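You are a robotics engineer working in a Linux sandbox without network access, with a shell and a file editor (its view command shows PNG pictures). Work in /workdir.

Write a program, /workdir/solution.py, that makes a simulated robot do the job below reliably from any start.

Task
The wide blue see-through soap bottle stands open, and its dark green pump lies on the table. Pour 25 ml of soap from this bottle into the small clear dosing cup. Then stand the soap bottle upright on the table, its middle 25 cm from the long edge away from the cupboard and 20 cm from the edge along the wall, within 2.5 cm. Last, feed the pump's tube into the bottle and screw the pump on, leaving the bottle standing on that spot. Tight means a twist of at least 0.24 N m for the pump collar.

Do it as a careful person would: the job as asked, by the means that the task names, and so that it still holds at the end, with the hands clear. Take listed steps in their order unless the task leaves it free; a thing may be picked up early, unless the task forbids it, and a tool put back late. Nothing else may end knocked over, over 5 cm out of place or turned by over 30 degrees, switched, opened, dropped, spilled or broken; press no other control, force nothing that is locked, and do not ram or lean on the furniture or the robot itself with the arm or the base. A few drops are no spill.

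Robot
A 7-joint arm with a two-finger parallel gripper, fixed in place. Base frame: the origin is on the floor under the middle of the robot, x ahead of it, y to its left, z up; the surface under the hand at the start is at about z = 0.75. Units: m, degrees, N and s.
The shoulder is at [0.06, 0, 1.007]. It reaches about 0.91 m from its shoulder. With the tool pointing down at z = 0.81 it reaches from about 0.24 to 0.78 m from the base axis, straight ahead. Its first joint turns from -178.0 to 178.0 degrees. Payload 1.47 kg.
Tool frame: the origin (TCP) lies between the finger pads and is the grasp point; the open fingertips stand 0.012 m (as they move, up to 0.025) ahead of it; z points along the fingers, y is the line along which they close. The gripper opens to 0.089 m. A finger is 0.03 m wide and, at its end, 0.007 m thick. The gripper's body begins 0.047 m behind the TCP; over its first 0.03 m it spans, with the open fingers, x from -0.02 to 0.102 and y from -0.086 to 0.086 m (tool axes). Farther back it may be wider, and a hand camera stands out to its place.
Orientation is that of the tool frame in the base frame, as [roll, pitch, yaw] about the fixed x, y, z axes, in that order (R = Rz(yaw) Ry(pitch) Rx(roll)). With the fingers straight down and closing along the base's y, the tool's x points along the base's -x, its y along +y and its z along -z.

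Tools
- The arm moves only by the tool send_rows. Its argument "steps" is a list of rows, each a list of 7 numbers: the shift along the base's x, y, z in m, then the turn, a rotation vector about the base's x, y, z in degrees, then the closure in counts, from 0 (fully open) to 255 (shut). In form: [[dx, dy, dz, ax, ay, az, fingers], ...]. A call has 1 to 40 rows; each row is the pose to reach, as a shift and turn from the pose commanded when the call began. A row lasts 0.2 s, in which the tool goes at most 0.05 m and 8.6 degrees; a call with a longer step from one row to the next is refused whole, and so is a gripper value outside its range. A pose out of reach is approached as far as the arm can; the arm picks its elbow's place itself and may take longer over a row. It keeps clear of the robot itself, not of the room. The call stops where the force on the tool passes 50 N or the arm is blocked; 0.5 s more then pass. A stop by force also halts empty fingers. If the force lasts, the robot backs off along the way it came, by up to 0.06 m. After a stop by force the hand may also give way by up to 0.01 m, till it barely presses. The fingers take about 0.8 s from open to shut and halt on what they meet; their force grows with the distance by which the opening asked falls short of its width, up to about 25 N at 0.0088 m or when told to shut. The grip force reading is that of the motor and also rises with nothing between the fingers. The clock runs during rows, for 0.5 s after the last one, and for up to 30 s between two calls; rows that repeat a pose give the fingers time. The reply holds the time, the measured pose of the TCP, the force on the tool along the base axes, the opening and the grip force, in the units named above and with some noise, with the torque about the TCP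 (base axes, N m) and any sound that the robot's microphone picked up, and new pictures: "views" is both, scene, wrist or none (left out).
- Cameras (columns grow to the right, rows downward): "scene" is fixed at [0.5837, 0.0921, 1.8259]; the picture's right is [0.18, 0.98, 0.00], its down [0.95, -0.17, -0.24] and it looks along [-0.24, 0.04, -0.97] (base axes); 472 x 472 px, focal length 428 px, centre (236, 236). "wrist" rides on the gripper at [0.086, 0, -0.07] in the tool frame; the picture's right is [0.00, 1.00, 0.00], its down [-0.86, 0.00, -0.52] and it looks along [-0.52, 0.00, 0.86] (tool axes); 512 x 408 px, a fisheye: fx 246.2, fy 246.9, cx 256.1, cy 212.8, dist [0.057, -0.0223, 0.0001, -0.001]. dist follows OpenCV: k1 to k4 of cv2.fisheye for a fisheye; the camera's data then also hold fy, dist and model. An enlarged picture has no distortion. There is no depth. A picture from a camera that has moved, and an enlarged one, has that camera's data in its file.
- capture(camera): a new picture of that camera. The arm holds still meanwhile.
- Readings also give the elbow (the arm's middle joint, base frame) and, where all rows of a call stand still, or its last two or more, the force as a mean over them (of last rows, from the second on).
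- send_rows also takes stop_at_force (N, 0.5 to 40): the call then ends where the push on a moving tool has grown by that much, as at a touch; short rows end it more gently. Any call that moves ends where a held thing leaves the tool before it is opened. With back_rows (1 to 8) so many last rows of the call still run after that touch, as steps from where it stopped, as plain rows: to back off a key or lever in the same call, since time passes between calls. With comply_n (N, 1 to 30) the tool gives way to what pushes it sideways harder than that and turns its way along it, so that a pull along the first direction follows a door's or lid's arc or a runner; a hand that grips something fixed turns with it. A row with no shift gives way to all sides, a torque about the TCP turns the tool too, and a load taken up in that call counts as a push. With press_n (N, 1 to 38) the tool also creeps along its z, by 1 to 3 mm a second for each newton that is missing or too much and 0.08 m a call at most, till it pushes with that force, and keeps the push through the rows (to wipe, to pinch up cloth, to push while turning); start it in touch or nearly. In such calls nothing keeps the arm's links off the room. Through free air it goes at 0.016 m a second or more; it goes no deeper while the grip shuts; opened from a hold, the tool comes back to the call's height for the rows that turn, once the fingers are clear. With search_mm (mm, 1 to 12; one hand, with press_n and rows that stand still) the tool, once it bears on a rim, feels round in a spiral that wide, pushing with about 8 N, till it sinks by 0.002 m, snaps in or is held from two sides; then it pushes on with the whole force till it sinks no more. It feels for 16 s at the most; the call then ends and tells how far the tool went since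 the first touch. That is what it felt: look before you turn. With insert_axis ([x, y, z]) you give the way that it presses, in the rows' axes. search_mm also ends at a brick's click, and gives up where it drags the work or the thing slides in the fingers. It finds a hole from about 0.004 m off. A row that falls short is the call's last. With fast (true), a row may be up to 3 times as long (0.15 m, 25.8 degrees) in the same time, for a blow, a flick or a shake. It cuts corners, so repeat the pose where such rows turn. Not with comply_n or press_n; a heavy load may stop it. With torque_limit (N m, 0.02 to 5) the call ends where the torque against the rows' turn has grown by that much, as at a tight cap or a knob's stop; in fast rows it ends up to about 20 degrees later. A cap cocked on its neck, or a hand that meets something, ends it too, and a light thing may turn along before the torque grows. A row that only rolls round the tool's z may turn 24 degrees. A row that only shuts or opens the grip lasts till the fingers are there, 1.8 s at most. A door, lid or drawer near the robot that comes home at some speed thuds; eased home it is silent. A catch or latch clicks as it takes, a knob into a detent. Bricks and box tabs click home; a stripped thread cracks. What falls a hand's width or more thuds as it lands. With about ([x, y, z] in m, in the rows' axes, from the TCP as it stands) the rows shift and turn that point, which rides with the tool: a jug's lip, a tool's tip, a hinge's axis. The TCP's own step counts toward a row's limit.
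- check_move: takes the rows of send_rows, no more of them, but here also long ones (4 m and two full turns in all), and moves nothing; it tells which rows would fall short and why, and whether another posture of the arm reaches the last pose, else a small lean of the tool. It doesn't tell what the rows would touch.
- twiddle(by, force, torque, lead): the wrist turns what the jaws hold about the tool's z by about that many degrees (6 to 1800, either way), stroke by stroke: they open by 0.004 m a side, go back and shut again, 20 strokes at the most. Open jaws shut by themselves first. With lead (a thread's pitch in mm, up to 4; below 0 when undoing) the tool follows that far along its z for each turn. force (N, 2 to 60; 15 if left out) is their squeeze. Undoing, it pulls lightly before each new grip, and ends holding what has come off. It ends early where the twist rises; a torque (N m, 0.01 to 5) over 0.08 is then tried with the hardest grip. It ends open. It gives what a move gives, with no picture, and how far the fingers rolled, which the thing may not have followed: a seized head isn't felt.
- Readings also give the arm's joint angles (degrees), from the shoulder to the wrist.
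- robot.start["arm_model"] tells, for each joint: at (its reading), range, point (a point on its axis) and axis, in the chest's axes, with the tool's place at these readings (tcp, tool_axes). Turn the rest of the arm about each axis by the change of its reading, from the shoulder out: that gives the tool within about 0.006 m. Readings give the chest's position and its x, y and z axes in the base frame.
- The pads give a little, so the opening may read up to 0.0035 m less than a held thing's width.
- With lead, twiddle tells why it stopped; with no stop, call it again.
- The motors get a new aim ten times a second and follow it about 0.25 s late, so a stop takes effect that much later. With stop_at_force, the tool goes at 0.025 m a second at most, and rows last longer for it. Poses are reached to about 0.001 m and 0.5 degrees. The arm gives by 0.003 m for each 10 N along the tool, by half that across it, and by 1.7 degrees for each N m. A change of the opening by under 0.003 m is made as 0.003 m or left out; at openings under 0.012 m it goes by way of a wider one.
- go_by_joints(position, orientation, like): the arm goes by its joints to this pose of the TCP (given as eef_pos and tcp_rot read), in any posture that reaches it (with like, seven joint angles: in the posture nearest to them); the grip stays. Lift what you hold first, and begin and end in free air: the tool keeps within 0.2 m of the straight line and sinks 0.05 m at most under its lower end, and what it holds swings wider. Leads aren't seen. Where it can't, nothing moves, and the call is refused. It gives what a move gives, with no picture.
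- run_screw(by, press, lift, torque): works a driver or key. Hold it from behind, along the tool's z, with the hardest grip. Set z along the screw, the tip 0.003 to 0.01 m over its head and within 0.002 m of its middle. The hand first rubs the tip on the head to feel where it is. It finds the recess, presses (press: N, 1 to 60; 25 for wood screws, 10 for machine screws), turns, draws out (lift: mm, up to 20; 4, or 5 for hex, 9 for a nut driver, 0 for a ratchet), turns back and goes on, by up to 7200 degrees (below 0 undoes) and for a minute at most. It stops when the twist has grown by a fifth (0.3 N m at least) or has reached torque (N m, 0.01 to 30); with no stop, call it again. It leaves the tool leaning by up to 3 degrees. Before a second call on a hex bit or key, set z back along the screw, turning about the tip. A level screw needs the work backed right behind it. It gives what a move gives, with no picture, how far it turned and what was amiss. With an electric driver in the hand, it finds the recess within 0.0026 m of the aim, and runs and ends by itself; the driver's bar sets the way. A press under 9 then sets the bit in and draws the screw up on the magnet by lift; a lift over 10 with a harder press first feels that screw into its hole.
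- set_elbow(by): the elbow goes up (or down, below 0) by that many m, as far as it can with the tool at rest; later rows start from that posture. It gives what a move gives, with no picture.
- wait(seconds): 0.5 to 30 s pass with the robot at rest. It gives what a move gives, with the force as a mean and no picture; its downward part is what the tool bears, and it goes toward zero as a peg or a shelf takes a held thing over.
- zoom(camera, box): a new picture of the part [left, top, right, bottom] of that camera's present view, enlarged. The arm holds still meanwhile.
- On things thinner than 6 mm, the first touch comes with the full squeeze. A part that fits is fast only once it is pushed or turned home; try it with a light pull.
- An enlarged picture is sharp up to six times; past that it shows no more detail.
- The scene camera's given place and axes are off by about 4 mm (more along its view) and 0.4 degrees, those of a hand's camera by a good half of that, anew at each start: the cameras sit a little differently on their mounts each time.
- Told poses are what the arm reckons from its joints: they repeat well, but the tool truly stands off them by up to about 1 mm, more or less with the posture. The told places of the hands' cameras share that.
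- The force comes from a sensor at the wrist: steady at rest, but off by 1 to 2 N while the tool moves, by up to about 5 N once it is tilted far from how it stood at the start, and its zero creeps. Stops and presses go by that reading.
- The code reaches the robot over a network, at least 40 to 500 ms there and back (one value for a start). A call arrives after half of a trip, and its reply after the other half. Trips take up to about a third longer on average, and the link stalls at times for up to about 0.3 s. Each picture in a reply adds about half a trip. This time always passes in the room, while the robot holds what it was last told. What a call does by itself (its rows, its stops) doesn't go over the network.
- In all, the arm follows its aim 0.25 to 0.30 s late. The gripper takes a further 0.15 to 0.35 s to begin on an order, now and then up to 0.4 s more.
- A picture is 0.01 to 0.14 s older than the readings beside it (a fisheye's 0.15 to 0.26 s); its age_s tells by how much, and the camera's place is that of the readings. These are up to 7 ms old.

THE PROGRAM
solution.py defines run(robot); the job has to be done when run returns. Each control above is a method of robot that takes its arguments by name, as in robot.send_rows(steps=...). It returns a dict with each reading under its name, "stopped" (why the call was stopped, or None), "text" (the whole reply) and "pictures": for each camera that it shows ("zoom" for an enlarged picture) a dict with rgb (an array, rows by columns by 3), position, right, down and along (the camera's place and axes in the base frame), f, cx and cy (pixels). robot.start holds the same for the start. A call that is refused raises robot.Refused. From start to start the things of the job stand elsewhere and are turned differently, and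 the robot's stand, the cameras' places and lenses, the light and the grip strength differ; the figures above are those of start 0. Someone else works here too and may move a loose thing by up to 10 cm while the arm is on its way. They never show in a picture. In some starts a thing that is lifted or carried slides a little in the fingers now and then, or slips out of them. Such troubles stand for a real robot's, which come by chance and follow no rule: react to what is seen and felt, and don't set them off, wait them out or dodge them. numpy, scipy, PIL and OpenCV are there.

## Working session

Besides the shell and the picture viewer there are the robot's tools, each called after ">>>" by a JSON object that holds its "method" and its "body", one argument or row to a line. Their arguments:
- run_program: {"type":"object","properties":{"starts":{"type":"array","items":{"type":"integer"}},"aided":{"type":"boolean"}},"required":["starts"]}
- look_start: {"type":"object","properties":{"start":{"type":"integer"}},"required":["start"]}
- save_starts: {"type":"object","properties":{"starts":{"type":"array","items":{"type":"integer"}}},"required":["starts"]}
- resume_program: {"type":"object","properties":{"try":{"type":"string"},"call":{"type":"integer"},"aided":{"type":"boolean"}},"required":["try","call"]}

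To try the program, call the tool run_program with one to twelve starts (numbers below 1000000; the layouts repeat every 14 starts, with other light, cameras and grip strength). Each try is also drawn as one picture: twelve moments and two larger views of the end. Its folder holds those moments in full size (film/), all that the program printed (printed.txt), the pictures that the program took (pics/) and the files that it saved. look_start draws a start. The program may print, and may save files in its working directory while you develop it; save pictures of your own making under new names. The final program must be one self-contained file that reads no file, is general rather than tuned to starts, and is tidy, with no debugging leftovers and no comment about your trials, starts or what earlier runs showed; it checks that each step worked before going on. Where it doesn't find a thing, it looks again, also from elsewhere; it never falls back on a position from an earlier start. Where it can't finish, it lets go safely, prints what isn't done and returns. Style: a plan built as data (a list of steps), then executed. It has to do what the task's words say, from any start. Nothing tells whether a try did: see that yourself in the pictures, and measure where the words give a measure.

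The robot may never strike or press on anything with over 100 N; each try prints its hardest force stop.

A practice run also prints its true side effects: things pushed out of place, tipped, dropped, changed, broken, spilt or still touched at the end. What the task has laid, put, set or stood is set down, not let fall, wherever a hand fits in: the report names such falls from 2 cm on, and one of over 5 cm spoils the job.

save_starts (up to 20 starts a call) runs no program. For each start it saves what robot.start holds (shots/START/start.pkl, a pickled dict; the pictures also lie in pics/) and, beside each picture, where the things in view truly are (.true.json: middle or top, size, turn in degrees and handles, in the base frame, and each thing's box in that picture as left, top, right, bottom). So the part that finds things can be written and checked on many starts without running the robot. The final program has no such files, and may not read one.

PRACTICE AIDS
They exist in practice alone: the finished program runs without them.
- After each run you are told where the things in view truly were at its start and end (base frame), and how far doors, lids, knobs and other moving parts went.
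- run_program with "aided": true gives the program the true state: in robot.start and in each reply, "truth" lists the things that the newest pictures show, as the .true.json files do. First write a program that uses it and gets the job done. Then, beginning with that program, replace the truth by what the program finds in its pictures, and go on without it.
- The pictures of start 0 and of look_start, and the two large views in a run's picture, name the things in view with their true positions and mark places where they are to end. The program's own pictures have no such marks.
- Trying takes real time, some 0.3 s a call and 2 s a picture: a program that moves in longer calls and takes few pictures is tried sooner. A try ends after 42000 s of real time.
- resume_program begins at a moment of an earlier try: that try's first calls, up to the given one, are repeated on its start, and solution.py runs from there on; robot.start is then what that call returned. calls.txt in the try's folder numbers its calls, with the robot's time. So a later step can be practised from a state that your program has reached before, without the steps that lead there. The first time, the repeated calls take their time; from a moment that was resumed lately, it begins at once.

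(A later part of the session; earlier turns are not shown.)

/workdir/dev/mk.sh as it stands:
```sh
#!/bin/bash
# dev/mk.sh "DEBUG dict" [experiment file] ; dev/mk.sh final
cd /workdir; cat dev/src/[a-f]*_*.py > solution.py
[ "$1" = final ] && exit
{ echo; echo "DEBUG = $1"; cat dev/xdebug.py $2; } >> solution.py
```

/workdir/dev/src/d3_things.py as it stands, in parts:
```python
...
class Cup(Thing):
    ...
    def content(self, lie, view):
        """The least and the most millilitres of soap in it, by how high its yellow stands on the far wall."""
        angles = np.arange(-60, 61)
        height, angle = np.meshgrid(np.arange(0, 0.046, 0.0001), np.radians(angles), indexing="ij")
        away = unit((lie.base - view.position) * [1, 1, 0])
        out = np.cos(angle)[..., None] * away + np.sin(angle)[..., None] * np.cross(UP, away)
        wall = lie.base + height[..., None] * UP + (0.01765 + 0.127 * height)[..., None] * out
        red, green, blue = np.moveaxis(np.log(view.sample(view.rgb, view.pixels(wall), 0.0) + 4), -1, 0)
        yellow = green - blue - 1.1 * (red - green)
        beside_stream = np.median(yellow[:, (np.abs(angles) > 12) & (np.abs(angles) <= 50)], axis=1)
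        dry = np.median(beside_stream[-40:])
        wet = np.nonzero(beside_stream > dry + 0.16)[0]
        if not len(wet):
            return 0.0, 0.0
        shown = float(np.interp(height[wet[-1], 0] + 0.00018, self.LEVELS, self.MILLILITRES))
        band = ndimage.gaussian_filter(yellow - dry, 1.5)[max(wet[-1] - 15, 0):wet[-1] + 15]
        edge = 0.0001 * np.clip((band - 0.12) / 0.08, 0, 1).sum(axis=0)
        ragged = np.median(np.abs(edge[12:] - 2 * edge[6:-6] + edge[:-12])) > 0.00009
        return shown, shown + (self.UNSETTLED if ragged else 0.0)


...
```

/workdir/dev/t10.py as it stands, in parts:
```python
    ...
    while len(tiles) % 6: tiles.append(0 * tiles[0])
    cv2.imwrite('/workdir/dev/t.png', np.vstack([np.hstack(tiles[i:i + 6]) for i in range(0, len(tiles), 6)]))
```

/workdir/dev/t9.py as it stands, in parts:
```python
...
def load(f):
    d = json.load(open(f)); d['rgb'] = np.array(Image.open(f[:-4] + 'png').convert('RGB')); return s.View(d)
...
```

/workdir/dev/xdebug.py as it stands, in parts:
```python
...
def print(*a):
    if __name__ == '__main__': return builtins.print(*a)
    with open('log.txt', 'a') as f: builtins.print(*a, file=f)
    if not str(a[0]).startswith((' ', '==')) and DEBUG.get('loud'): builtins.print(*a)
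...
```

```bash
cd /workdir; for d in runs/084_*; do echo -n "$d: "; grep -E "dose [0-9]|first|seen|: " $d/log.txt | awk '/^ +dose/{if($2+0>0.5) printf "%s ", $2; next}{printf "[%s] ", $0}'; echo; done
```

```text
runs/084_start110: 4.5~ 4.5~ 5.4~ 7.9~ 10.3~ 13.2~ 16.2~ 19.3~ 24.4 [first 24.4 dry 84.3 tilt 81.3] 24.6 25.1 [seen 68 25.1] 24.8 [seen 90 24.8] 23.6 [seen 50 23.6] 
runs/084_start120: [pour the dose into the cup: the soap bottle has slid in the fingers] 1.4~ 2.4~ 5.2~ 3.7~ 6.8~ 9.2~ 11.9~ 14.7~ 18.4~ 21.0~ 24.9 [first 24.9 dry 86.2 tilt 84.0] 25.1 24.8~ [seen 68 24.8] 25.0 [seen 90 25.0] 24.9 [seen 50 24.9] 
runs/084_start123: [pour the dose into the cup: a move did not arrive: the held thing left the tool; the commanded pose is now the measured one] 4.3~ 5.2~ 5.5~ 7.6~ 10.0~ 11.8~ 13.2~ 15.0~ 17.9~ 20.9~ 24.6 [first 24.6 dry 88.0 tilt 85.8] 24.9 24.5~ [seen 68 24.5] 25.3 [seen 90 25.3] 24.8 [seen 50 24.8] 
runs/084_start124: 7.6~ 7.7~ 7.6~ 10.7~ 12.5~ 14.6~ 17.1~ 19.7~ 24.8 [first 24.8 dry 89.7 tilt 86.4] 24.0 25.1 [seen 68 25.1] 24.4 [seen 90 24.4] 24.6 [seen 50 24.6] 
runs/084_start134: 5.4~ 6.5~ 8.8~ 10.3~ 13.5~ 15.8~ 18.3~ 20.9~ 25.7 [first 25.7 dry 84.8 tilt 81.5] 25.8 25.8~ [seen 68 25.8] 26.1 [seen 90 26.1] 26.1 [seen 50 26.1] 
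runs/084_start138: 4.2~ 4.2~ 4.3~ 7.9~ 10.7~ 13.3~ 16.3~ 17.9~ 22.4 24.1 [first 24.1 dry 86.2 tilt 83.6] 24.3 24.9 [seen 68 24.9] 23.6 [seen 90 23.6] 24.1 [seen 50 24.1] 
```

```bash
cd /workdir; grep -vE "dose [0-9]" runs/084_start123/log.txt | head -30; grep -vE "dose [0-9]" runs/084_start120/log.txt | head -30; sed -n 55,100p runs/084_start123/calls.txt | cut -c1-150
```

```text
== look over the table t 0.0
== find the dosing cup t 44.4
== check the hand's camera t 51.4
   camera [ 2.1793  0.4473 -3.728 ]
== measure out the bottle's spot t 65.6
   spot err [4.9191 7.247 ]
== find the soap bottle t 72.8
== pick up the bottle t 78.1
== pour the dose into the cup t 97.7
pour the dose into the cup: a move did not arrive: the held thing left the tool; the commanded pose is now the measured one
the soap bottle slipped out of the fingers
== find the soap bottle t 106.6
== pick up the bottle t 113.8
== pour the dose into the cup t 132.6
first 24.6 dry 88.0 tilt 85.8
seen 68 24.5
seen 90 25.3
seen 50 24.8
   cup gripped t 311.2 p [0.2875, -0.187, 0.791] rot [179.7, -55.1, -149.6] F [-0.5, -0.11, 0.56] T [0.04, -0.16, 0.02] w 0.0454 14.3 
== look over the table t 0.0
== find the dosing cup t 34.5
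== check the hand's camera t 40.5
   camera [-0.5516 -1.1296 -1.2329]
== measure out the bottle's spot t 60.1
   spot err [3.6408 6.1015]
== find the soap bottle t 64.6
== pick up the bottle t 68.0
== set down what has slid in the fingers t 85.1
== pick up the bottle t 102.0
== pour the dose into the cup t 118.1
pour the dose into the cup: the soap bottle has slid in the fingers
== set down what has slid in the fingers t 130.9
== pick up the bottle t 149.2
== pour the dose into the cup t 165.5
first 24.9 dry 86.2 tilt 84.0
seen 68 24.8
seen 90 25.0
seen 50 24.9
   cup gripped t 327.2 p [0.2667, 0.0064, 0.7914] rot [179.8, -54.9, 60.2] F [-0.25, 0.09, 0.76] T [-0.06, 0.0, -0.04] w 0.0462 13.6 
55 97.7 s send_rows
56 98.1 s zoom
57 102.7 s go_by_joints
58 104.5 s wait
59 106.6 s send_rows
60 108.4 s go_by_joints
61 108.7 s capture
62 109.2 s capture
63 111.3 s go_by_joints
64 111.6 s capture
65 112.1 s capture
66 113.8 s go_by_joints
67 114.1 s zoom
68 116.0 s send_rows
69 117.8 s go_by_joints
70 118.1 s zoom
71 121.5 s send_rows
72 121.8 s zoom
73 124.5 s send_rows
74 126.3 s send_rows
75 126.6 s zoom
76 130.1 s send_rows
77 132.6 s send_rows
78 132.9 s zoom
79 136.8 s go_by_joints
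80 138.2 s go_by_joints
81 139.9 s go_by_joints
82 140.2 s zoom
83 140.9 s zoom
84 145.5 s send_rows
85 145.7 s zoom
86 146.4 s zoom
87 150.5 s send_rows
88 150.8 s zoom
89 151.5 s zoom
90 155.2 s send_rows
91 155.6 s zoom
92 156.3 s zoom
93 160.6 s send_rows
94 161.8 s wait
95 162.2 s zoom
96 162.9 s zoom
97 167.1 s send_rows
98 168.4 s wait
99 168.7 s zoom
100 169.5 s zoom
```

```bash
cd /workdir; cat dev/src/e1_hand.py
```

```text
# ---------------------------------------------------------------- finding and handling things

# Places (x, y) of the hand, with its azimuth and pitch, from which all of the table shows.
LOOKOUTS = [(0.29, 0.38, 180, 90), (0.29, 0.10, 180, 90), (0.29, -0.20, 180, 90),
            (0.40, -0.25, 0, 60), (0.42, 0.08, 0, 60), (0.40, 0.38, 0, 60),
            (0.62, 0.38, 0, 60), (0.70, 0.10, 0, 60), (0.66, -0.20, 0, 60)]


class Worker:
    """Keeps track of the things on the table and in the hand, and moves among them."""

    def __init__(self, robot):
        self.room = Room()
        self.arm = Arm(robot, self.room)
        self.survey = self.edges = None
        self.surveys = 0
        self.places = {}                # thing: how it rests
        self.missing = {}               # thing: where it was last
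        self.held = self.grip = None    # the thing in the hand, and how it lies in the tool's frame
        self.first_places = {}          # thing: how it rested when it was first picked up
        self.way_out = []               # poses that lead from the work back to free air
        self.side = 0                   # the side last worked from
        self.shunned = []               # the sides from which the present step has failed

    @property
    def tilt(self):
        return angle_between(self.arm.pose.R @ self.grip.axis, UP)

    @property
    def loose(self):
        return self.held is not None and self.held.is_loose(self.grip)

    def reach(self, paths, ignore=None, mind_load=False, handicaps=None):
        """Goes to the beginning of the best of the paths, {angle: poses}, and returns its angle."""
        def cost(choice):
            failures = sum(abs(wrapped(choice.key - side)) < 50 for side in self.shunned)
            return choice.cost + 3 * failures + (handicaps[choice.key] if handicaps else 0)

        hand = hand_balls(self.held.opening if self.held else self.arm.opening)
        balls = np.vstack([hand, self.held.balls(self.grip)]) if self.held else hand
        upright = (self.grip.axis, max(45, self.tilt + 2)) if self.held is BOTTLE else None
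        choices = self.arm.planner.choices(paths, self.arm.q, balls if mind_load else hand, ignore)
        for choice in sorted(choices, key=cost)[:8]:
            if self.arm.travel(choice.q, balls, upright):
                self.side = choice.key
                return choice.key
        raise Trouble("the arm finds no free way there")

    def look_at(self, point, distance, avoid=(), pitch=68):
        """Aims the hand's camera at a point from a side not yet used, and returns that side."""
        sight = self.arm.mount.p + distance * unit([-0.28, 0, 0.96])
        axes = {a: hand_axes(a, pitch) for a in range(-180, 180, 30) if all(abs(wrapped(a - used)) >= 60 for used in avoid)}
        return self.reach({a: [Pose(point - R @ sight, R)] for a, R in axes.items()}, mind_load=True)

    def look_out(self, x, y, azimuth, pitch):
        """A picture from about that lookout, a little elsewhere with each new survey."""
        aside = 0.025 * heading(110 * self.surveys) * (self.surveys > 1)
        self.reach({lean: [Pose(on_table((x, y), 0.39) + aside, hand_axes(azimuth + lean, pitch))] for lean in (-10, 0, 10)})
        return self.arm.picture()

    def survey_table(self):
        self.surveys += 1
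        views = []
        for lookout in LOOKOUTS:
            views.append(self.look_out(*lookout))
            if lookout in LOOKOUTS[0:3:2]:
                views.append(self.arm.overview())
        self.survey = Survey(views, self.edges)
        self.edges, self.missing, self.room.things = self.survey.edges, {}, {}
        self.room.wall = self.edges[1]
        self.room.set_clutter(np.minimum(self.survey.heights(), self.room.heights))
        for thing, lie in self.places.items():
            self.note(thing, lie)

    def search_about(self, point):
        """A survey of the table round a point, seen from two sides and from above."""
        sides, views = [], []
        for _ in range(2):
            sides.append(self.look_at(on_table(point), 0.42, sides))
            views += [self.arm.picture(), self.arm.overview()]
        return Survey(views, self.edges, hand_full=self.held is not None)

    def find(self, thing):
        last = self.missing.pop(thing, None)
        survey = self.survey if last is None else self.search_about(last)
        for guess in survey.candidates(thing, last):
            try:
                self.look_at(thing.balls(guess)[:, :3].mean(axis=0), 0.3)
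            except Trouble:
                continue
            lie = self.sight(thing, guess)
            if lie is not None:
                return self.note(thing, lie)
        self.survey = None
        raise Trouble(f"the {thing.name} is nowhere to be seen")

    def sight(self, thing, guess, edges=None):
        """How a thing lies near a guess, by a close look, or None if it is not there."""
        edges = edges or Edges(self.arm.close_up(thing.balls(guess)))
        if thing is self.held:
            for play in (thing.play_in_hand, thing.FINE_PLAY):
                lie, score = edges.find(thing, guess, play, self.arm.pose)
                guess = lie._replace(side=guess.side)
        else:
            lie, score = edges.find(thing, guess, thing.play)
            guess = thing.settled(lie)
        return guess if score > thing.good_fit else None

    def note(self, thing, lie):
        self.places[thing] = lie
        self.room.put(thing, thing.balls(lie))

    def forget(self, thing):
        self.places.pop(thing, None)
        self.room.things.pop(thing, None)

    def miss(self, thing, point):
        """Notes that a thing is somewhere about a point, and keeps the arm off all that part of the table."""
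        self.forget(thing)
        self.missing[thing] = point
        self.room.things[thing] = np.array([[*on_table(point, thing.base_height - 0.08), 0.15]])

    def confirm(self, thing, edges=None):
        """Looks whether a thing still rests where it did, and returns its exact lie."""
        lie = self.sight(thing, self.places[thing], edges)
        if lie is None:
            self.miss(thing, self.places[thing].base)
            raise Trouble(f"the {thing.name} is not where it was")
        self.note(thing, lie)
        return lie

    def check_grip(self):
        """Looks how the held thing lies in the fingers, for it may have slid."""
        lie = self.sight(self.held, in_room(self.grip, self.arm.pose))
        if lie is None or not self.still_held():
            raise Trouble(f"the {self.held.name} does not show in the fingers")
        self.grip = in_tool(lie, self.arm.pose)

    def check_firm_grip(self):
        self.check_grip()
        if self.loose:
            raise Trouble(f"the {self.held.name} has slid in the fingers")

    def holding(self, base, axis, R):
        """The pose, with axes near R, that brings the held thing's base and axis there."""
        R = turn_onto(R @ self.grip.axis, axis) @ R
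        return Pose(base - R @ self.grip.base, R)

    def take(self, thing):
        def path(angle):
            return thing.way_in(thing.grasp(self.places[thing], angle))

        self.arm.open_to(thing.opening)
        angle = self.reach({angle: path(angle) for angle in thing.grasps}, ignore=thing, handicaps=thing.grasps)
        for stage in (1, 2, 3):
            if stage < 3:
                self.confirm(thing)
            self.way_out = path(angle)[stage - 1::-1]
            self.arm.move(path(angle)[stage], 0.015)
        lie = self.confirm(thing)
        if np.linalg.norm(path(angle)[-1].p - self.arm.pose.p) > 0.007:
            raise Trouble(f"the {thing.name} is not between the fingers")
        self.arm.shut()
        if abs(self.arm.opening - thing.width) > 0.004:
            self.arm.open_to(thing.opening)
            raise Trouble(f"the fingers did not shut on the {thing.name} as they should")
        self.held, self.grip = thing, in_tool(lie, self.arm.pose)
        self.first_places.setdefault(thing, thing.resting(lie.base, bearing(lie.axis)))
        self.forget(thing)
        self.way_out = []
        self.arm.move(shifted(self.arm.pose, 0.07 * UP), 0.015)
        self.check_grip()

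    def lower(self, pose, force=3.5):
        """Goes down toward a pose, and a little past it, till something bears; returns how far above it."""
        for _ in range(3):
            before = self.arm.pose.p[2]
            self.arm.line(shifted(pose, -0.012 * UP), 0.01, stop_at_force=force)
            above = self.arm.pose.p[2] - pose.p[2]
            if above < 0.004 or before - self.arm.pose.p[2] < 0.002 or not self.still_held():
                break
        return above

    def set_down(self, lie, by_touch=False):
        """Sets the held thing down to rest as `lie`, and lets go; `by_touch` if it does not show in the fingers."""
        def path(angle):
            down = self.holding(lie.base, lie.axis, thing.grasp(lie, angle).R)
            return [shifted(down, 0.07 * UP), *thing.way_in(down)[::-1]]

        thing = self.held
        angle = self.reach({angle: path(angle) for angle in thing.grasps})
        if not by_touch:
            self.check_grip()
        above, down = path(angle)[:2]
        self.way_out = [above]
        self.arm.move(shifted(down, 0.045 * UP))
        if not -0.011 < self.lower(down) < (0.045 if by_touch else 0.012):
            raise Trouble(f"the {thing.name} did not meet the table where it should")
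        self.let_go(thing.opening)
        self.note(thing, lie)
        self.way_out = thing.way_in(self.arm.pose)[-2::-1]
        self.withdraw()
        self.confirm(thing)

    def let_go(self, opening):
        self.arm.open_to(opening)
        self.held = self.grip = None

    def still_held(self):
        return self.held is None or self.arm.opening > self.held.width - 0.006

    def withdraw(self):
        """Backs out of the work into free air."""
        while self.way_out:
            self.arm.line(self.way_out.pop(0), 0.02)

    def recover(self):
        """After trouble: notices a thing that has left the fingers, and backs out."""
        self.arm.rest(1.0)
        if not self.still_held():
            print(f"the {self.held.name} slipped out of the fingers")
            self.miss(self.held, in_room(self.grip, self.arm.pose).base)
            self.let_go(WIDEST)
        self.withdraw()
```

```bash
cd /workdir; dev/mk.sh final; cp solution.py dev/final_085.py; rm -rf dev/src_085; cp -r dev/src dev/src_085; diff dev/final_082.py solution.py; python3 -m pyflakes solution.py 2>&1 | head -3
```

```text
682a683,684
>     UNSETTLED = 5.0                                             # ml that may not show while the soap's edge is ragged
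> 
684,685c686,688
<         """Millilitres of soap, by how high its yellow stands on the far wall."""
<         height, angle = np.meshgrid(np.arange(0, 0.046, 0.0001), np.radians(np.r_[-50:-12, 13:51]), indexing="ij")
---
>         """The least and the most millilitres of soap in it, by how high its yellow stands on the far wall."""
>         angles = np.arange(-60, 61)
>         height, angle = np.meshgrid(np.arange(0, 0.046, 0.0001), np.radians(angles), indexing="ij")
690,692c693,703
<         yellow = np.median(green - blue - 1.1 * (red - green), axis=1)
<         wet = np.nonzero(yellow > np.median(yellow[-40:]) + 0.16)[0]
<         return float(np.interp(height[wet[-1], 0] + 0.00018, self.LEVELS, self.MILLILITRES)) if len(wet) else 0.0
---
>         yellow = green - blue - 1.1 * (red - green)
>         beside_stream = np.median(yellow[:, (np.abs(angles) > 12) & (np.abs(angles) <= 50)], axis=1)
>         dry = np.median(beside_stream[-40:])
>         wet = np.nonzero(beside_stream > dry + 0.16)[0]
>         if not len(wet):
>             return 0.0, 0.0
>         shown = float(np.interp(height[wet[-1], 0] + 0.00018, self.LEVELS, self.MILLILITRES))
>         band = ndimage.gaussian_filter(yellow - dry, 1.5)[max(wet[-1] - 15, 0):wet[-1] + 15]
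>         edge = 0.0001 * np.clip((band - 0.12) / 0.08, 0, 1).sum(axis=0)
>         ragged = np.median(np.abs(edge[12:] - 2 * edge[6:-6] + edge[:-12])) > 0.00009
>         return shown, shown + (self.UNSETTLED if ragged else 0.0)
1034c1045,1046
<         self.dose, self.dry_tilt = 0.0, 77.0
---
>         self.dose = self.dose_at_most = 0.0
>         self.dry_tilt = 77.0
1042c1054
<         return self.dose > DOSE - 2
---
>         return self.dose_at_most > DOSE - 2
1102c1114
<         self.dose = CUP.content(self.confirm(CUP, Edges(view)) if confirm else self.places[CUP], view)
---
>         self.dose, self.dose_at_most = CUP.content(self.confirm(CUP, Edges(view)) if confirm else self.places[CUP], view)
1141c1153
<         while self.dose < DOSE - 1:
---
>         while self.dose_at_most < DOSE - 1:
1409a1422,1423
>     elif job.dose < DOSE - 2:
>         print(f"Done; the soap has not settled, and shows between {job.dose:.1f} and {job.dose_at_most:.1f} ml in the cup.")
python3.13: No module named pyflakes
```

>>> {"method": "run_program", "body": {
  "starts": [141,142,143,144,145,146,147,148,149,150,151,152],
  "aided": false
}}

```text
start 141: the program ran to its end; ended at 632 s after 342 calls; force stops 1, the hardest at 50 N; side effects: none; picture: runs/085_start141/film.png
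truly, at the start (base frame, m): soap pump bottle middle [0.567, -0.013, 0.817], turned 37.0 degrees; dosing cup middle [0.381, 0.006, 0.774], turned 122.0 degrees; table top top [0.7, -0.075, 0.75], turned 0.0 degrees; white spray button middle [0.699, 0.25, 0.859], slid to -0.0 (shut 0.0, open 0.005); spray hood middle [0.699, 0.25, 0.856], turned -25.0 degrees; spray top middle [0.699, 0.25, 0.803], turned -25.0 degrees; pump collar middle [0.654, 0.189, 0.771], turned 0.0 degrees; slim spray bottle middle [0.699, 0.25, 0.795], turned -25.0 degrees; soap pump middle [0.656, 0.101, 0.76], slid to -0.0 (shut 0.0, open 0.011); blue spray button middle [0.761, 0.24, 0.874], slid to -0.0 (shut 0.0, open 0.005); spray top middle [0.761, 0.24, 0.811], turned 20.0 degrees; tall spray bottle middle [0.761, 0.24, 0.803], turned 20.0 degrees
truly, at the end (base frame, m): soap pump bottle middle [0.485, 0.356, 0.817], turned -23.0 degrees; dosing cup middle [0.381, 0.006, 0.774], turned 122.0 degrees; table top top [0.7, -0.075, 0.75], turned 0.0 degrees; soap pump middle [0.488, 0.359, 0.913], slid to -0.0 (shut 0.0, open 0.011); pump swivel middle [0.485, 0.356, 0.893], turned to 0.0 degrees (shut 0.0, open 360.0); pump collar middle [0.485, 0.356, 0.825], turned 29.0 degrees; white spray button middle [0.699, 0.25, 0.859], slid to -0.0 (shut 0.0, open 0.005); spray hood middle [0.699, 0.25, 0.856], turned -25.0 degrees; spray top middle [0.699, 0.25, 0.803], turned -25.0 degrees; blue spray button middle [0.761, 0.24, 0.874], slid to -0.0 (shut 0.0, open 0.005); slim spray bottle middle [0.699, 0.25, 0.795], turned -25.0 degrees; spray top middle [0.761, 0.24, 0.811], turned 20.0 degrees; tall spray bottle middle [0.761, 0.24, 0.803], turned 20.0 degrees
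truly, parts that move: white spray button slides from 0 (shut) to 5 (open) mm: -0 at the start, -0 to -0 on the way, -0 at the end; soap pump slides from 0 (shut) to 11 (open) mm: -0 at the start, -0 to -0 on the way, -0 at the end; blue spray button slides from 0 (shut) to 5 (open) mm: -0 at the start, -0 to -0 on the way, -0 at the end; pump swivel turns from 0 (shut) to 360 (open) degrees: -0 at the start, -0 to -0 on the way, 0 at the end
Done, with 24.9 ml in the cup.

start 142: the program ran to its end; ended at 589 s after 334 calls; force stops 0; side effects: none; picture: runs/085_start142/film.png
truly, at the start (base frame, m): soap pump bottle middle [0.521, 0.189, 0.817], turned -136.0 degrees; dosing cup middle [0.529, 0.003, 0.774], turned 134.0 degrees; table top top [0.75, 0.025, 0.75], turned 0.0 degrees; white spray button middle [0.623, 0.496, 0.859], slid to -0.0 (shut 0.0, open 0.005); spray hood middle [0.623, 0.496, 0.856], turned -25.0 degrees
truly, at the end (base frame, m): soap pump bottle middle [0.54, 0.448, 0.817], turned 83.0 degrees; soap pump middle [0.544, 0.45, 0.913], slid to -0.0 (shut 0.0, open 0.011); pump swivel middle [0.54, 0.448, 0.893], turned to 0.0 degrees (shut 0.0, open 360.0); pump collar middle [0.54, 0.448, 0.825], turned 21.0 degrees; blue spray button middle [0.685, 0.486, 0.874], slid to -0.0 (shut 0.0, open 0.005); white spray button middle [0.623, 0.496, 0.859], slid to -0.0 (shut 0.0, open 0.005); spray hood middle [0.623, 0.496, 0.856], turned -25.0 degrees; spray top middle [0.685, 0.486, 0.811], turned 20.0 degrees; spray top middle [0.623, 0.496, 0.803], turned -25.0 degrees; slim spray bottle middle [0.623, 0.496, 0.795], turned -25.0 degrees; tall spray bottle middle [0.685, 0.486, 0.803], turned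 20.0 degrees
truly, parts that move: white spray button slides from 0 (shut) to 5 (open) mm: -0 at the start, -0 to -0 on the way, -0 at the end; blue spray button slides from 0 (shut) to 5 (open) mm: -0 at the start, -0 to -0 on the way, -0 at the end; soap pump slides from 0 (shut) to 11 (open) mm: -0 at the start, -0 to -0 on the way, -0 at the end; pump swivel turns from 0 (shut) to 360 (open) degrees: -0 at the start, -0 to -0 on the way, 0 at the end
Done, with 25.4 ml in the cup.

start 143: the program ran to its end; ended at 736 s after 365 calls; force stops 0; side effects: none; picture: runs/085_start143/film.png
truly, at the start (base frame, m): soap pump bottle middle [0.397, 0.227, 0.817], turned -99.0 degrees; dosing cup middle [0.481, 0.243, 0.774], turned -113.0 degrees; table top top [0.75, -0.025, 0.75], turned 0.0 degrees
truly, at the end (base frame, m): soap pump bottle middle [0.535, 0.405, 0.817], turned 170.0 degrees; dosing cup middle [0.481, 0.243, 0.774], turned -113.0 degrees; soap pump middle [0.539, 0.405, 0.913], slid to -0.0 (shut 0.0, open 0.011); pump swivel middle [0.535, 0.405, 0.893], turned to 0.0 degrees (shut 0.0, open 360.0); pump collar middle [0.535, 0.405, 0.825], turned 9.0 degrees; white spray button middle [0.854, 0.446, 0.859], slid to -0.0 (shut 0.0, open 0.005); spray hood middle [0.854, 0.446, 0.856], turned -25.0 degrees; spray top middle [0.854, 0.446, 0.803], turned -25.0 degrees; slim spray bottle middle [0.854, 0.446, 0.795], turned -25.0 degrees; tall spray bottle middle [0.916, 0.436, 0.803], turned 20.0 degrees
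truly, parts that move: white spray button slides from 0 (shut) to 5 (open) mm: -0 at the start, -0 to -0 on the way, -0 at the end; blue spray button slides from 0 (shut) to 5 (open) mm: -0 at the start, -0 to -0 on the way, -0 at the end; soap pump slides from 0 (shut) to 11 (open) mm: -0 at the start, -0 to -0 on the way, -0 at the end; pump swivel turns from 0 (shut) to 360 (open) degrees: -0 at the start, -0 to -0 on the way, 0 at the end
feed the tube into the bottle: a move did not arrive: the held thing left the tool; the commanded pose is now the measured one
the pump slipped out of the fingers
Done, with 26.4 ml in the cup.

start 144: the program ran to its end; ended at 583 s after 326 calls; force stops 0; side effects: none; picture: runs/085_start144/film.png
truly, at the start (base frame, m): soap pump bottle middle [0.541, 0.112, 0.817], turned -10.0 degrees; dosing cup middle [0.416, -0.035, 0.774], turned -1.0 degrees; table top top [0.7, -0.075, 0.75], turned 0.0 degrees
truly, at the end (base frame, m): soap pump bottle middle [0.485, 0.356, 0.817], turned -100.0 degrees; dosing cup middle [0.416, -0.035, 0.774], turned -1.0 degrees; soap pump middle [0.489, 0.357, 0.913], slid to -0.0 (shut 0.0, open 0.011); pump swivel middle [0.485, 0.356, 0.893], turned to -0.0 degrees (shut 0.0, open 360.0); pump collar middle [0.485, 0.356, 0.825], turned 17.0 degrees; white spray button middle [0.699, 0.281, 0.859], slid to -0.0 (shut 0.0, open 0.005); spray hood middle [0.699, 0.281, 0.856], turned -25.0 degrees; spray top middle [0.699, 0.281, 0.803], turned -25.0 degrees; slim spray bottle middle [0.699, 0.281, 0.795], turned -25.0 degrees
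truly, parts that move: soap pump slides from 0 (shut) to 11 (open) mm: -0 at the start, -0 to -0 on the way, -0 at the end; pump swivel turns from 0 (shut) to 360 (open) degrees: -0 at the start, -0 to -0 on the way, -0 at the end; white spray button slides from 0 (shut) to 5 (open) mm: -0 at the start, -0 to -0 on the way, -0 at the end; blue spray button slides from 0 (shut) to 5 (open) mm: -0 at the start, -0 to -0 on the way, -0 at the end
Done, with 25.0 ml in the cup.

start 145: the program ran to its end; ended at 582 s after 340 calls; force stops 0; side effects: none; picture: runs/085_start145/film.png
truly, at the start (base frame, m): soap pump bottle middle [0.665, 0.468, 0.817], turned -41.0 degrees; dosing cup middle [0.467, -0.096, 0.774], turned 68.0 degrees; table top top [0.7, -0.025, 0.75], turned 0.0 degrees
truly, at the end (base frame, m): soap pump bottle middle [0.486, 0.412, 0.817], turned -150.0 degrees; table top top [0.7, -0.025, 0.75], turned 0.0 degrees; soap pump middle [0.491, 0.411, 0.913], slid to -0.0 (shut 0.0, open 0.011); pump swivel middle [0.486, 0.412, 0.893], turned to 0.0 degrees (shut 0.0, open 360.0); pump collar middle [0.486, 0.412, 0.825], turned -4.0 degrees; white spray button middle [0.835, 0.446, 0.859], slid to -0.0 (shut 0.0, open 0.005); spray hood middle [0.835, 0.446, 0.856], turned -25.0 degrees; spray top middle [0.835, 0.446, 0.803], turned -25.0 degrees; slim spray bottle middle [0.835, 0.446, 0.795], turned -25.0 degrees; blue spray button middle [0.896, 0.436, 0.874], slid to -0.0 (shut 0.0, open 0.005); spray top middle [0.896, 0.436, 0.811], turned 20.0 degrees; tall spray bottle middle [0.896, 0.436, 0.803], turned 20.0 degrees
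truly, parts that move: white spray button slides from 0 (shut) to 5 (open) mm: -0 at the start, -0 to -0 on the way, -0 at the end; blue spray button slides from 0 (shut) to 5 (open) mm: -0 at the start, -0 to -0 on the way, -0 at the end; soap pump slides from 0 (shut) to 11 (open) mm: -0 at the start, -0 to -0 on the way, -0 at the end; pump swivel turns from 0 (shut) to 360 (open) degrees: -0 at the start, -0 to -0 on the way, 0 at the end; kitchen scale tare button slides from 0 (shut) to 2 (open) mm: -0 at the start, -0 to -0 on the way, -0 at the end
Done, with 26.7 ml in the cup.

start 146: the program ran to its end; ended at 637 s after 377 calls; force stops 0; side effects: none; picture: runs/085_start146/film.png
truly, at the start (base frame, m): soap pump bottle middle [0.41, 0.057, 0.817], turned 158.0 degrees; dosing cup middle [0.506, 0.082, 0.774], turned 87.0 degrees; table top top [0.75, -0.025, 0.75], turned 0.0 degrees; bottle cap middle [0.65, -0.33, 0.831], turned -85.0 degrees; jar lid middle [0.64, -0.2, 0.779], turned 0.0 degrees; travel jar middle [0.64, -0.2, 0.766], turned 0.0 degrees; medium travel bottle middle [0.65, -0.33, 0.793], turned -85.0 degrees; bottle cap middle [0.74, -0.335, 0.831], turned -95.0 degrees
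truly, at the end (base frame, m): soap pump bottle middle [0.533, 0.408, 0.817], turned 72.0 degrees; table top top [0.75, -0.025, 0.75], turned 0.0 degrees; soap pump middle [0.538, 0.409, 0.913], slid to -0.0 (shut 0.0, open 0.011); pump swivel middle [0.533, 0.408, 0.893], turned to 0.0 degrees (shut 0.0, open 360.0); pump collar middle [0.533, 0.408, 0.825], turned 10.0 degrees
truly, parts that move: soap pump slides from 0 (shut) to 11 (open) mm: -0 at the start, -0 to -0 on the way, -0 at the end; white spray button slides from 0 (shut) to 5 (open) mm: -0 at the start, -0 to -0 on the way, -0 at the end; blue spray button slides from 0 (shut) to 5 (open) mm: -0 at the start, -0 to -0 on the way, -0 at the end; pump swivel turns from 0 (shut) to 360 (open) degrees: -0 at the start, -0 to -0 on the way, 0 at the end
Done, with 24.6 ml in the cup.

start 147: the program ran to its end; ended at 590 s after 358 calls; force stops 0; side effects: none; picture: runs/085_start147/film.png
truly, at the start (base frame, m): soap pump bottle middle [0.615, 0.453, 0.817], turned 126.0 degrees; dosing cup middle [0.469, 0.05, 0.774], turned -58.0 degrees; table top top [0.7, 0.025, 0.75], turned 0.0 degrees; jar lid middle [0.59, -0.15, 0.779], turned 0.0 degrees; travel jar middle [0.59, -0.15, 0.766], turned 0.0 degrees; soap pump middle [0.656, 0.201, 0.76], slid to -0.0 (shut 0.0, open 0.011); bottle cap middle [0.6, -0.28, 0.831], turned -85.0 degrees; pump collar middle [0.654, 0.289, 0.771], turned 0.0 degrees
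truly, at the end (base frame, m): soap pump bottle middle [0.484, 0.461, 0.817], turned 47.0 degrees; dosing cup middle [0.469, 0.05, 0.774], turned -58.0 degrees; soap pump middle [0.488, 0.462, 0.913], slid to -0.0 (shut 0.0, open 0.011); pump swivel middle [0.484, 0.461, 0.893], turned to -0.0 degrees (shut 0.0, open 360.0); pump collar middle [0.484, 0.461, 0.825], turned 10.0 degrees; white spray button middle [0.699, 0.582, 0.859], slid to -0.0 (shut 0.0, open 0.005); spray hood middle [0.699, 0.582, 0.856], turned -25.0 degrees; spray top middle [0.699, 0.582, 0.803], turned -25.0 degrees; blue spray button middle [0.761, 0.572, 0.874], slid to -0.0 (shut 0.0, open 0.005); spray top middle [0.761, 0.572, 0.811], turned 20.0 degrees; slim spray bottle middle [0.699, 0.582, 0.795], turned -25.0 degrees; tall spray bottle middle [0.761, 0.572, 0.803], turned 20.0 degrees
truly, parts that move: soap pump slides from 0 (shut) to 11 (open) mm: -0 at the start, -0 to -0 on the way, -0 at the end; white spray button slides from 0 (shut) to 5 (open) mm: -0 at the start, -0 to -0 on the way, -0 at the end; blue spray button slides from 0 (shut) to 5 (open) mm: -0 at the start, -0 to -0 on the way, -0 at the end; pump swivel turns from 0 (shut) to 360 (open) degrees: -0 at the start, -0 to -0 on the way, -0 at the end
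Done, with 24.1 ml in the cup.

start 148: the program ran to its end; ended at 619 s after 342 calls; force stops 0; side effects: none; picture: runs/085_start148/film.png
truly, at the start (base frame, m): soap pump bottle middle [0.31, 0.141, 0.817], turned -148.0 degrees; dosing cup middle [0.268, 0.007, 0.774], turned -152.0 degrees; table top top [0.7, -0.025, 0.75], turned 0.0 degrees; pump collar middle [0.654, 0.239, 0.771], turned 0.0 degrees; soap pump middle [0.656, 0.151, 0.76], slid to -0.0 (shut 0.0, open 0.011); white spray button middle [0.699, 0.482, 0.859], slid to -0.0 (shut 0.0, open 0.005); spray hood middle [0.699, 0.482, 0.856], turned -25.0 degrees; spray top middle [0.699, 0.482, 0.803], turned -25.0 degrees; blue spray button middle [0.761, 0.472, 0.874], slid to -0.0 (shut 0.0, open 0.005); spray top middle [0.761, 0.472, 0.811], turned 20.0 degrees
truly, at the end (base frame, m): soap pump bottle middle [0.484, 0.407, 0.817], turned 92.0 degrees; table top top [0.7, -0.025, 0.75], turned 0.0 degrees; soap pump middle [0.489, 0.407, 0.913], slid to -0.0 (shut 0.0, open 0.011); pump swivel middle [0.484, 0.407, 0.893], turned to 0.0 degrees (shut 0.0, open 360.0); pump collar middle [0.484, 0.407, 0.825], turned -1.0 degrees; white spray button middle [0.699, 0.482, 0.859], slid to -0.0 (shut 0.0, open 0.005); spray hood middle [0.699, 0.482, 0.856], turned -25.0 degrees; spray top middle [0.699, 0.482, 0.803], turned -25.0 degrees; blue spray button middle [0.761, 0.472, 0.874], slid to -0.0 (shut 0.0, open 0.005); spray top middle [0.761, 0.472, 0.811], turned 20.0 degrees; slim spray bottle middle [0.699, 0.482, 0.795], turned -25.0 degrees; tall spray bottle middle [0.761, 0.472, 0.803], turned 20.0 degrees
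truly, parts that move: soap pump slides from 0 (shut) to 11 (open) mm: -0 at the start, -0 to -0 on the way, -0 at the end; white spray button slides from 0 (shut) to 5 (open) mm: -0 at the start, -0 to -0 on the way, -0 at the end; blue spray button slides from 0 (shut) to 5 (open) mm: -0 at the start, -0 to -0 on the way, -0 at the end; pump swivel turns from 0 (shut) to 360 (open) degrees: -0 at the start, -0 to -0 on the way, 0 at the end
Done, with 24.8 ml in the cup.

start 149: the program ran to its end; ended at 480 s after 268 calls; force stops 0; side effects: soap bottle tipped; spilled 3 ml or g; something was spilt; picture: runs/085_start149/film.png
truly, at the start (base frame, m): soap pump bottle middle [0.577, 0.412, 0.817], turned 158.0 degrees; dosing cup middle [0.755, 0.079, 0.774], turned -37.0 degrees; table top top [0.7, 0.025, 0.75], turned 0.0 degrees
truly, at the end (base frame, m): soap pump bottle middle [0.784, 0.308, 0.783], turned -71.0 degrees; dosing cup middle [0.755, 0.079, 0.774], turned -37.0 degrees; table top top [0.7, 0.025, 0.75], turned 0.0 degrees; bottle cap middle [0.6, -0.28, 0.831], turned -85.0 degrees; bottle cap middle [0.69, -0.285, 0.831], turned -95.0 degrees; jar lid middle [0.59, -0.15, 0.779], turned 0.0 degrees; medium travel bottle middle [0.6, -0.28, 0.793], turned -85.0 degrees; medium travel bottle middle [0.69, -0.285, 0.793], turned -95.0 degrees; sponge middle [0.72, -0.15, 0.766]; pump collar middle [0.497, -0.168, 0.771], turned -19.0 degrees; soap pump middle [0.528, -0.086, 0.76], slid to -0.0 (shut 0.0, open 0.011); funnel middle [0.795, -0.27, 0.787], turned 110.0 degrees; mixing cup middle [0.785, -0.395, 0.8], turned 0.0 degrees
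truly, parts that move: white spray button slides from 0 (shut) to 5 (open) mm: -0 at the start, -0 to -0 on the way, -0 at the end; blue spray button slides from 0 (shut) to 5 (open) mm: -0 at the start, -0 to -0 on the way, -0 at the end; soap pump slides from 0 (shut) to 11 (open) mm: -0 at the start, -0 to -0 on the way, -0 at the end; pump swivel turns from 0 (shut) to 360 (open) degrees: -0 at the start, -0.7 to -0 on the way, -0.7 at the end; kitchen scale tare button slides from 0 (shut) to 2 (open) mm: -0 at the start, -0 to -0 on the way, -0 at the end
pour the dose into the cup: a move did not arrive: the held thing left the tool; the commanded pose is now the measured one
the soap bottle slipped out of the fingers
find the soap bottle: the soap bottle is nowhere to be seen
find the soap bottle: the soap bottle is nowhere to be seen
find the soap bottle: the soap bottle is nowhere to be seen
find the soap bottle: the soap bottle is nowhere to be seen
find the soap bottle: the soap bottle is nowhere to be seen
find the soap bottle: the soap bottle is nowhere to be seen
find the soap bottle: the soap bottle is nowhere to be seen
Could not find the soap bottle. Not done: pouring the dose; standing the bottle on its spot; feeding the tube in; screwing the pump on tight

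start 150: the program ran to its end; ended at 682 s after 365 calls; force stops 0; side effects: none; picture: runs/085_start150/film.png
truly, at the start (base frame, m): soap pump bottle middle [0.319, 0.225, 0.817], turned 84.0 degrees; dosing cup middle [0.395, 0.117, 0.774], turned -160.0 degrees; table top top [0.7, -0.025, 0.75], turned 0.0 degrees
truly, at the end (base frame, m): soap pump bottle middle [0.483, 0.407, 0.817], turned -5.0 degrees; dosing cup middle [0.395, 0.117, 0.774], turned -160.0 degrees; soap pump middle [0.487, 0.406, 0.913], slid to -0.0 (shut 0.0, open 0.011); pump swivel middle [0.483, 0.407, 0.893], turned to -0.0 degrees (shut 0.0, open 360.0); pump collar middle [0.483, 0.407, 0.825], turned -16.0 degrees; white spray button middle [0.782, 0.446, 0.859], slid to -0.0 (shut 0.0, open 0.005); spray hood middle [0.782, 0.446, 0.856], turned -25.0 degrees; spray top middle [0.782, 0.446, 0.803], turned -25.0 degrees; slim spray bottle middle [0.782, 0.446, 0.795], turned -25.0 degrees; blue spray button middle [0.844, 0.436, 0.874], slid to -0.0 (shut 0.0, open 0.005); spray top middle [0.844, 0.436, 0.811], turned 20.0 degrees; tall spray bottle middle [0.844, 0.436, 0.803], turned 20.0 degrees
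truly, parts that move: soap pump slides from 0 (shut) to 11 (open) mm: -0 at the start, -0 to -0 on the way, -0 at the end; pump swivel turns from 0 (shut) to 360 (open) degrees: -0 at the start, -0 to -0 on the way, -0 at the end; white spray button slides from 0 (shut) to 5 (open) mm: -0 at the start, -0 to -0 on the way, -0 at the end; blue spray button slides from 0 (shut) to 5 (open) mm: -0 at the start, -0 to -0 on the way, -0 at the end
Done, with 24.8 ml in the cup.

start 151: the program ran to its end; ended at 625 s after 364 calls; force stops 0; side effects: none; picture: runs/085_start151/film.png
truly, at the start (base frame, m): soap pump bottle middle [0.471, 0.085, 0.817], turned 4.0 degrees; dosing cup middle [0.288, -0.186, 0.774], turned -100.0 degrees; table top top [0.7, -0.025, 0.75], turned 0.0 degrees; white spray button middle [0.699, 0.318, 0.859], slid to -0.0 (shut 0.0, open 0.005); spray hood middle [0.699, 0.318, 0.856], turned -25.0 degrees; pump collar middle [0.654, 0.239, 0.771], turned 0.0 degrees; soap pump middle [0.656, 0.151, 0.76], slid to -0.0 (shut 0.0, open 0.011); spray top middle [0.699, 0.318, 0.803], turned -25.0 degrees; blue spray button middle [0.761, 0.308, 0.874], slid to -0.0 (shut 0.0, open 0.005); slim spray bottle middle [0.699, 0.318, 0.795], turned -25.0 degrees; spray top middle [0.761, 0.308, 0.811], turned 20.0 degrees; tall spray bottle middle [0.761, 0.308, 0.803], turned 20.0 degrees
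truly, at the end (base frame, m): soap pump bottle middle [0.483, 0.406, 0.817], turned -127.0 degrees; dosing cup middle [0.288, -0.186, 0.774], turned -100.0 degrees; soap pump middle [0.487, 0.405, 0.913], slid to -0.0 (shut 0.0, open 0.011); pump swivel middle [0.483, 0.406, 0.893], turned to -0.0 degrees (shut 0.0, open 360.0); pump collar middle [0.483, 0.406, 0.825], turned -23.0 degrees; spray hood middle [0.699, 0.318, 0.856], turned -25.0 degrees; spray top middle [0.699, 0.318, 0.803], turned -25.0 degrees; slim spray bottle middle [0.699, 0.318, 0.795], turned -25.0 degrees
truly, parts that move: white spray button slides from 0 (shut) to 5 (open) mm: -0 at the start, -0 to -0 on the way, -0 at the end; soap pump slides from 0 (shut) to 11 (open) mm: -0 at the start, -0 to -0 on the way, -0 at the end; blue spray button slides from 0 (shut) to 5 (open) mm: -0 at the start, -0 to -0 on the way, -0 at the end; pump swivel turns from 0 (shut) to 360 (open) degrees: -0 at the start, -0 to -0 on the way, -0 at the end; kitchen scale tare button slides from 0 (shut) to 2 (open) mm: -0 at the start, -0 to -0 on the way, -0 at the end
Done, with 25.8 ml in the cup.

start 152: the program ran to its end; ended at 685 s after 419 calls; force stops 0; side effects: none; picture: runs/085_start152/film.png
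truly, at the start (base frame, m): soap pump bottle middle [0.393, 0.07, 0.817], turned 81.0 degrees; dosing cup middle [0.678, -0.079, 0.774], turned -80.0 degrees; table top top [0.7, -0.025, 0.75], turned 0.0 degrees; jar lid middle [0.59, -0.2, 0.779], turned 0.0 degrees; soap pump middle [0.656, 0.151, 0.76], slid to -0.0 (shut 0.0, open 0.011); travel jar middle [0.59, -0.2, 0.766], turned 0.0 degrees; pump collar middle [0.654, 0.239, 0.771], turned 0.0 degrees; bottle cap middle [0.6, -0.33, 0.831], turned -85.0 degrees
truly, at the end (base frame, m): soap pump bottle middle [0.494, 0.412, 0.817], turned 164.0 degrees; dosing cup middle [0.678, -0.079, 0.774], turned -80.0 degrees; table top top [0.7, -0.025, 0.75], turned 0.0 degrees; soap pump middle [0.498, 0.413, 0.913], slid to -0.0 (shut 0.0, open 0.011); pump swivel middle [0.494, 0.412, 0.893], turned to 0.0 degrees (shut 0.0, open 360.0); pump collar middle [0.494, 0.412, 0.825], turned 14.0 degrees; white spray button middle [0.699, 0.343, 0.859], slid to -0.0 (shut 0.0, open 0.005); spray hood middle [0.699, 0.343, 0.856], turned -25.0 degrees; spray top middle [0.699, 0.343, 0.803], turned -25.0 degrees; slim spray bottle middle [0.699, 0.343, 0.795], turned -25.0 degrees; spray top middle [0.761, 0.333, 0.811], turned 20.0 degrees; tall spray bottle middle [0.761, 0.333, 0.803], turned 20.0 degrees
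truly, parts that move: soap pump slides from 0 (shut) to 11 (open) mm: -0 at the start, -0 to -0 on the way, -0 at the end; white spray button slides from 0 (shut) to 5 (open) mm: -0 at the start, -0 to -0 on the way, -0 at the end; blue spray button slides from 0 (shut) to 5 (open) mm: -0 at the start, -0 to -0 on the way, -0 at the end; kitchen scale tare button slides from 0 (shut) to 2 (open) mm: -0 at the start, -0 to -0 on the way, -0 at the end; pump swivel turns from 0 (shut) to 360 (open) degrees: -0 at the start, -0 to 0.1 on the way, 0 at the end
find the dosing cup: the dosing cup is nowhere to be seen
pick up the bottle: a move did not arrive: stopped in row 7: the held thing left the tool; the commanded pose is now the measured one
the soap bottle slipped out of the fingers
tighten the collar: the pump's head is not where it was
Done, with 25.1 ml in the cup.
```

```bash
cd /workdir; sed -n 40,75p runs/085_start149/calls.txt | cut -c1-100; ls runs/085_start149 runs/085_start149/film; ls runs/085_start149/pics | sed -n 60,130p | grep png | tr '\n' ' '
```

```text
40 64.7 s send_rows
41 67.1 s go_by_joints
42 67.5 s zoom
43 70.8 s send_rows
44 71.2 s zoom
45 74.2 s send_rows
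46 75.9 s send_rows
47 76.3 s zoom
48 79.6 s send_rows
49 81.9 s send_rows
50 82.3 s zoom
51 87.3 s go_by_joints
52 89.2 s wait
53 91.5 s send_rows
54 93.4 s go_by_joints
55 93.8 s capture
56 94.4 s capture
57 97.5 s go_by_joints
58 100.2 s go_by_joints
59 100.7 s capture
60 101.3 s capture
61 103.7 s go_by_joints
62 104.2 s zoom
63 107.8 s go_by_joints
64 108.2 s zoom
65 110.8 s go_by_joints
66 111.2 s zoom
67 114.5 s go_by_joints
68 114.9 s zoom
69 117.8 s wait
70 121.8 s go_by_joints
71 125.2 s go_by_joints
72 125.5 s capture
73 126.1 s capture
74 128.3 s go_by_joints
75 128.8 s capture
runs/085_start149:
calls.txt
film
film.png
pics
printed.txt
solution.py

runs/085_start149/film:
00_0s.png
01_28s.png
02_51s.png
03_87s.png
04_115s.png
05_156s.png
06_190s.png
07_243s.png
08_315s.png
09_391s.png
10_427s.png
11_480s.png
083_zoom.png 086_zoom.png 091_wrist.png 092_scene.png 094_wrist.png 099_wrist.png 100_scene.png 103_wrist.png 108_wrist.png 110_wrist.png 113_wrist.png 115_wrist.png 117_wrist.png 120_zoom.png 122_zoom.png 127_wrist.png 128_scene.png 130_wrist.png 135_wrist.png 136_scene.png 139_wrist.png 144_wrist.png 146_wrist.png 148_wrist.png 150_wrist.png 153_wrist.png 155_zoom.png 159_wrist.png 160_scene.png 162_wrist.png 167_wrist.png 168_scene.png 172_wrist.png 174_wrist.png 177_wrist.png 179_wrist.png 
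```

View /workdir/runs/085_start149/film.png

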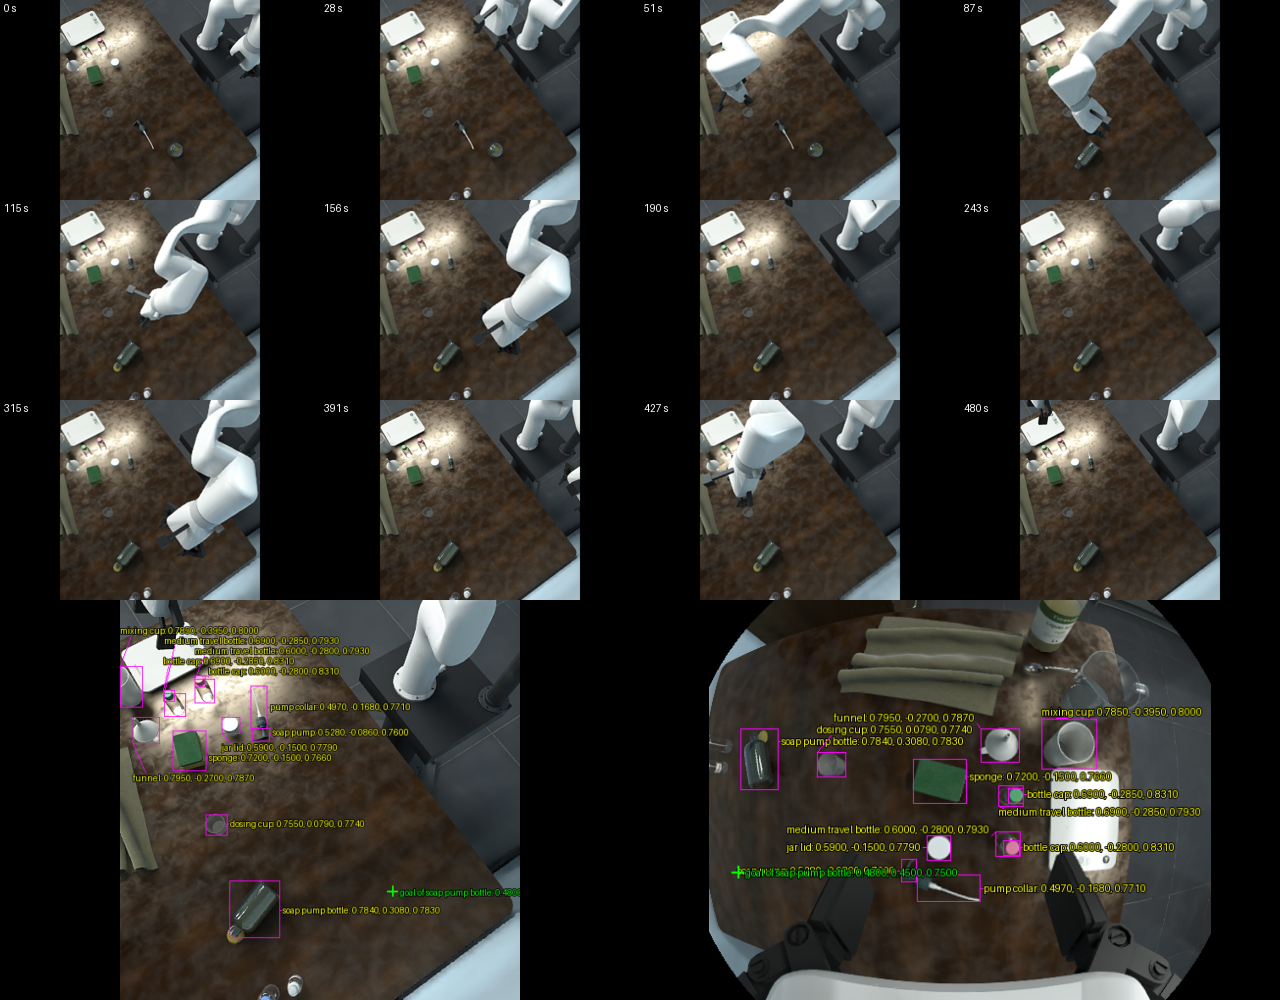

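```bash
cd /workdir; python3 - <<'E'
import cv2, numpy as np, json, glob
d='runs/085_start149/'
fs=[d+'film/02_51s.png', d+'film/03_87s.png', d+'pics/086_zoom.png', d+'pics/091_wrist.png', d+'pics/092_scene.png', d+'film/04_115s.png']
t=[]
for f in fs:
    im=cv2.imread(f); im=cv2.resize(im,(int(im.shape[1]*472/im.shape[0]),472)); c=np.zeros((472,600,3),np.uint8); c[:,:min(600,im.shape[1])]=im[:,:600]
    cv2.putText(c,f.split('/')[-1],(4,14),0,0.5,(0,255,255),1); t.append(c)
cv2.imwrite('dev/t.png',np.vstack([np.hstack(t[:3]),np.hstack(t[3:])]))
for n in ('083_zoom','086_zoom'):
    j=json.load(open(d+'pics/'+n+'.json')); print(n,j['position'],j['along'])
E
head -3 runs/085_start141/calls.txt; grep -n -i -E "stop|force" runs/085_start141/calls.txt | head; cat runs/085_start141/printed.txt; ls runs/085_start141/film
```

```text
083_zoom [0.559, 0.3766, 1.1223] [-0.1391, 0.0772, -0.9873]
086_zoom [0.6203, 0.1799, 1.1217] [-0.0822, 0.1349, -0.9874]
1 1.6 s go_by_joints
2 1.7 s capture
3 2.0 s capture
Done, with 24.9 ml in the cup.
00_0s.png
01_25s.png
02_48s.png
03_86s.png
04_107s.png
05_151s.png
06_193s.png
07_272s.png
08_342s.png
09_479s.png
10_564s.png
11_632s.png
```

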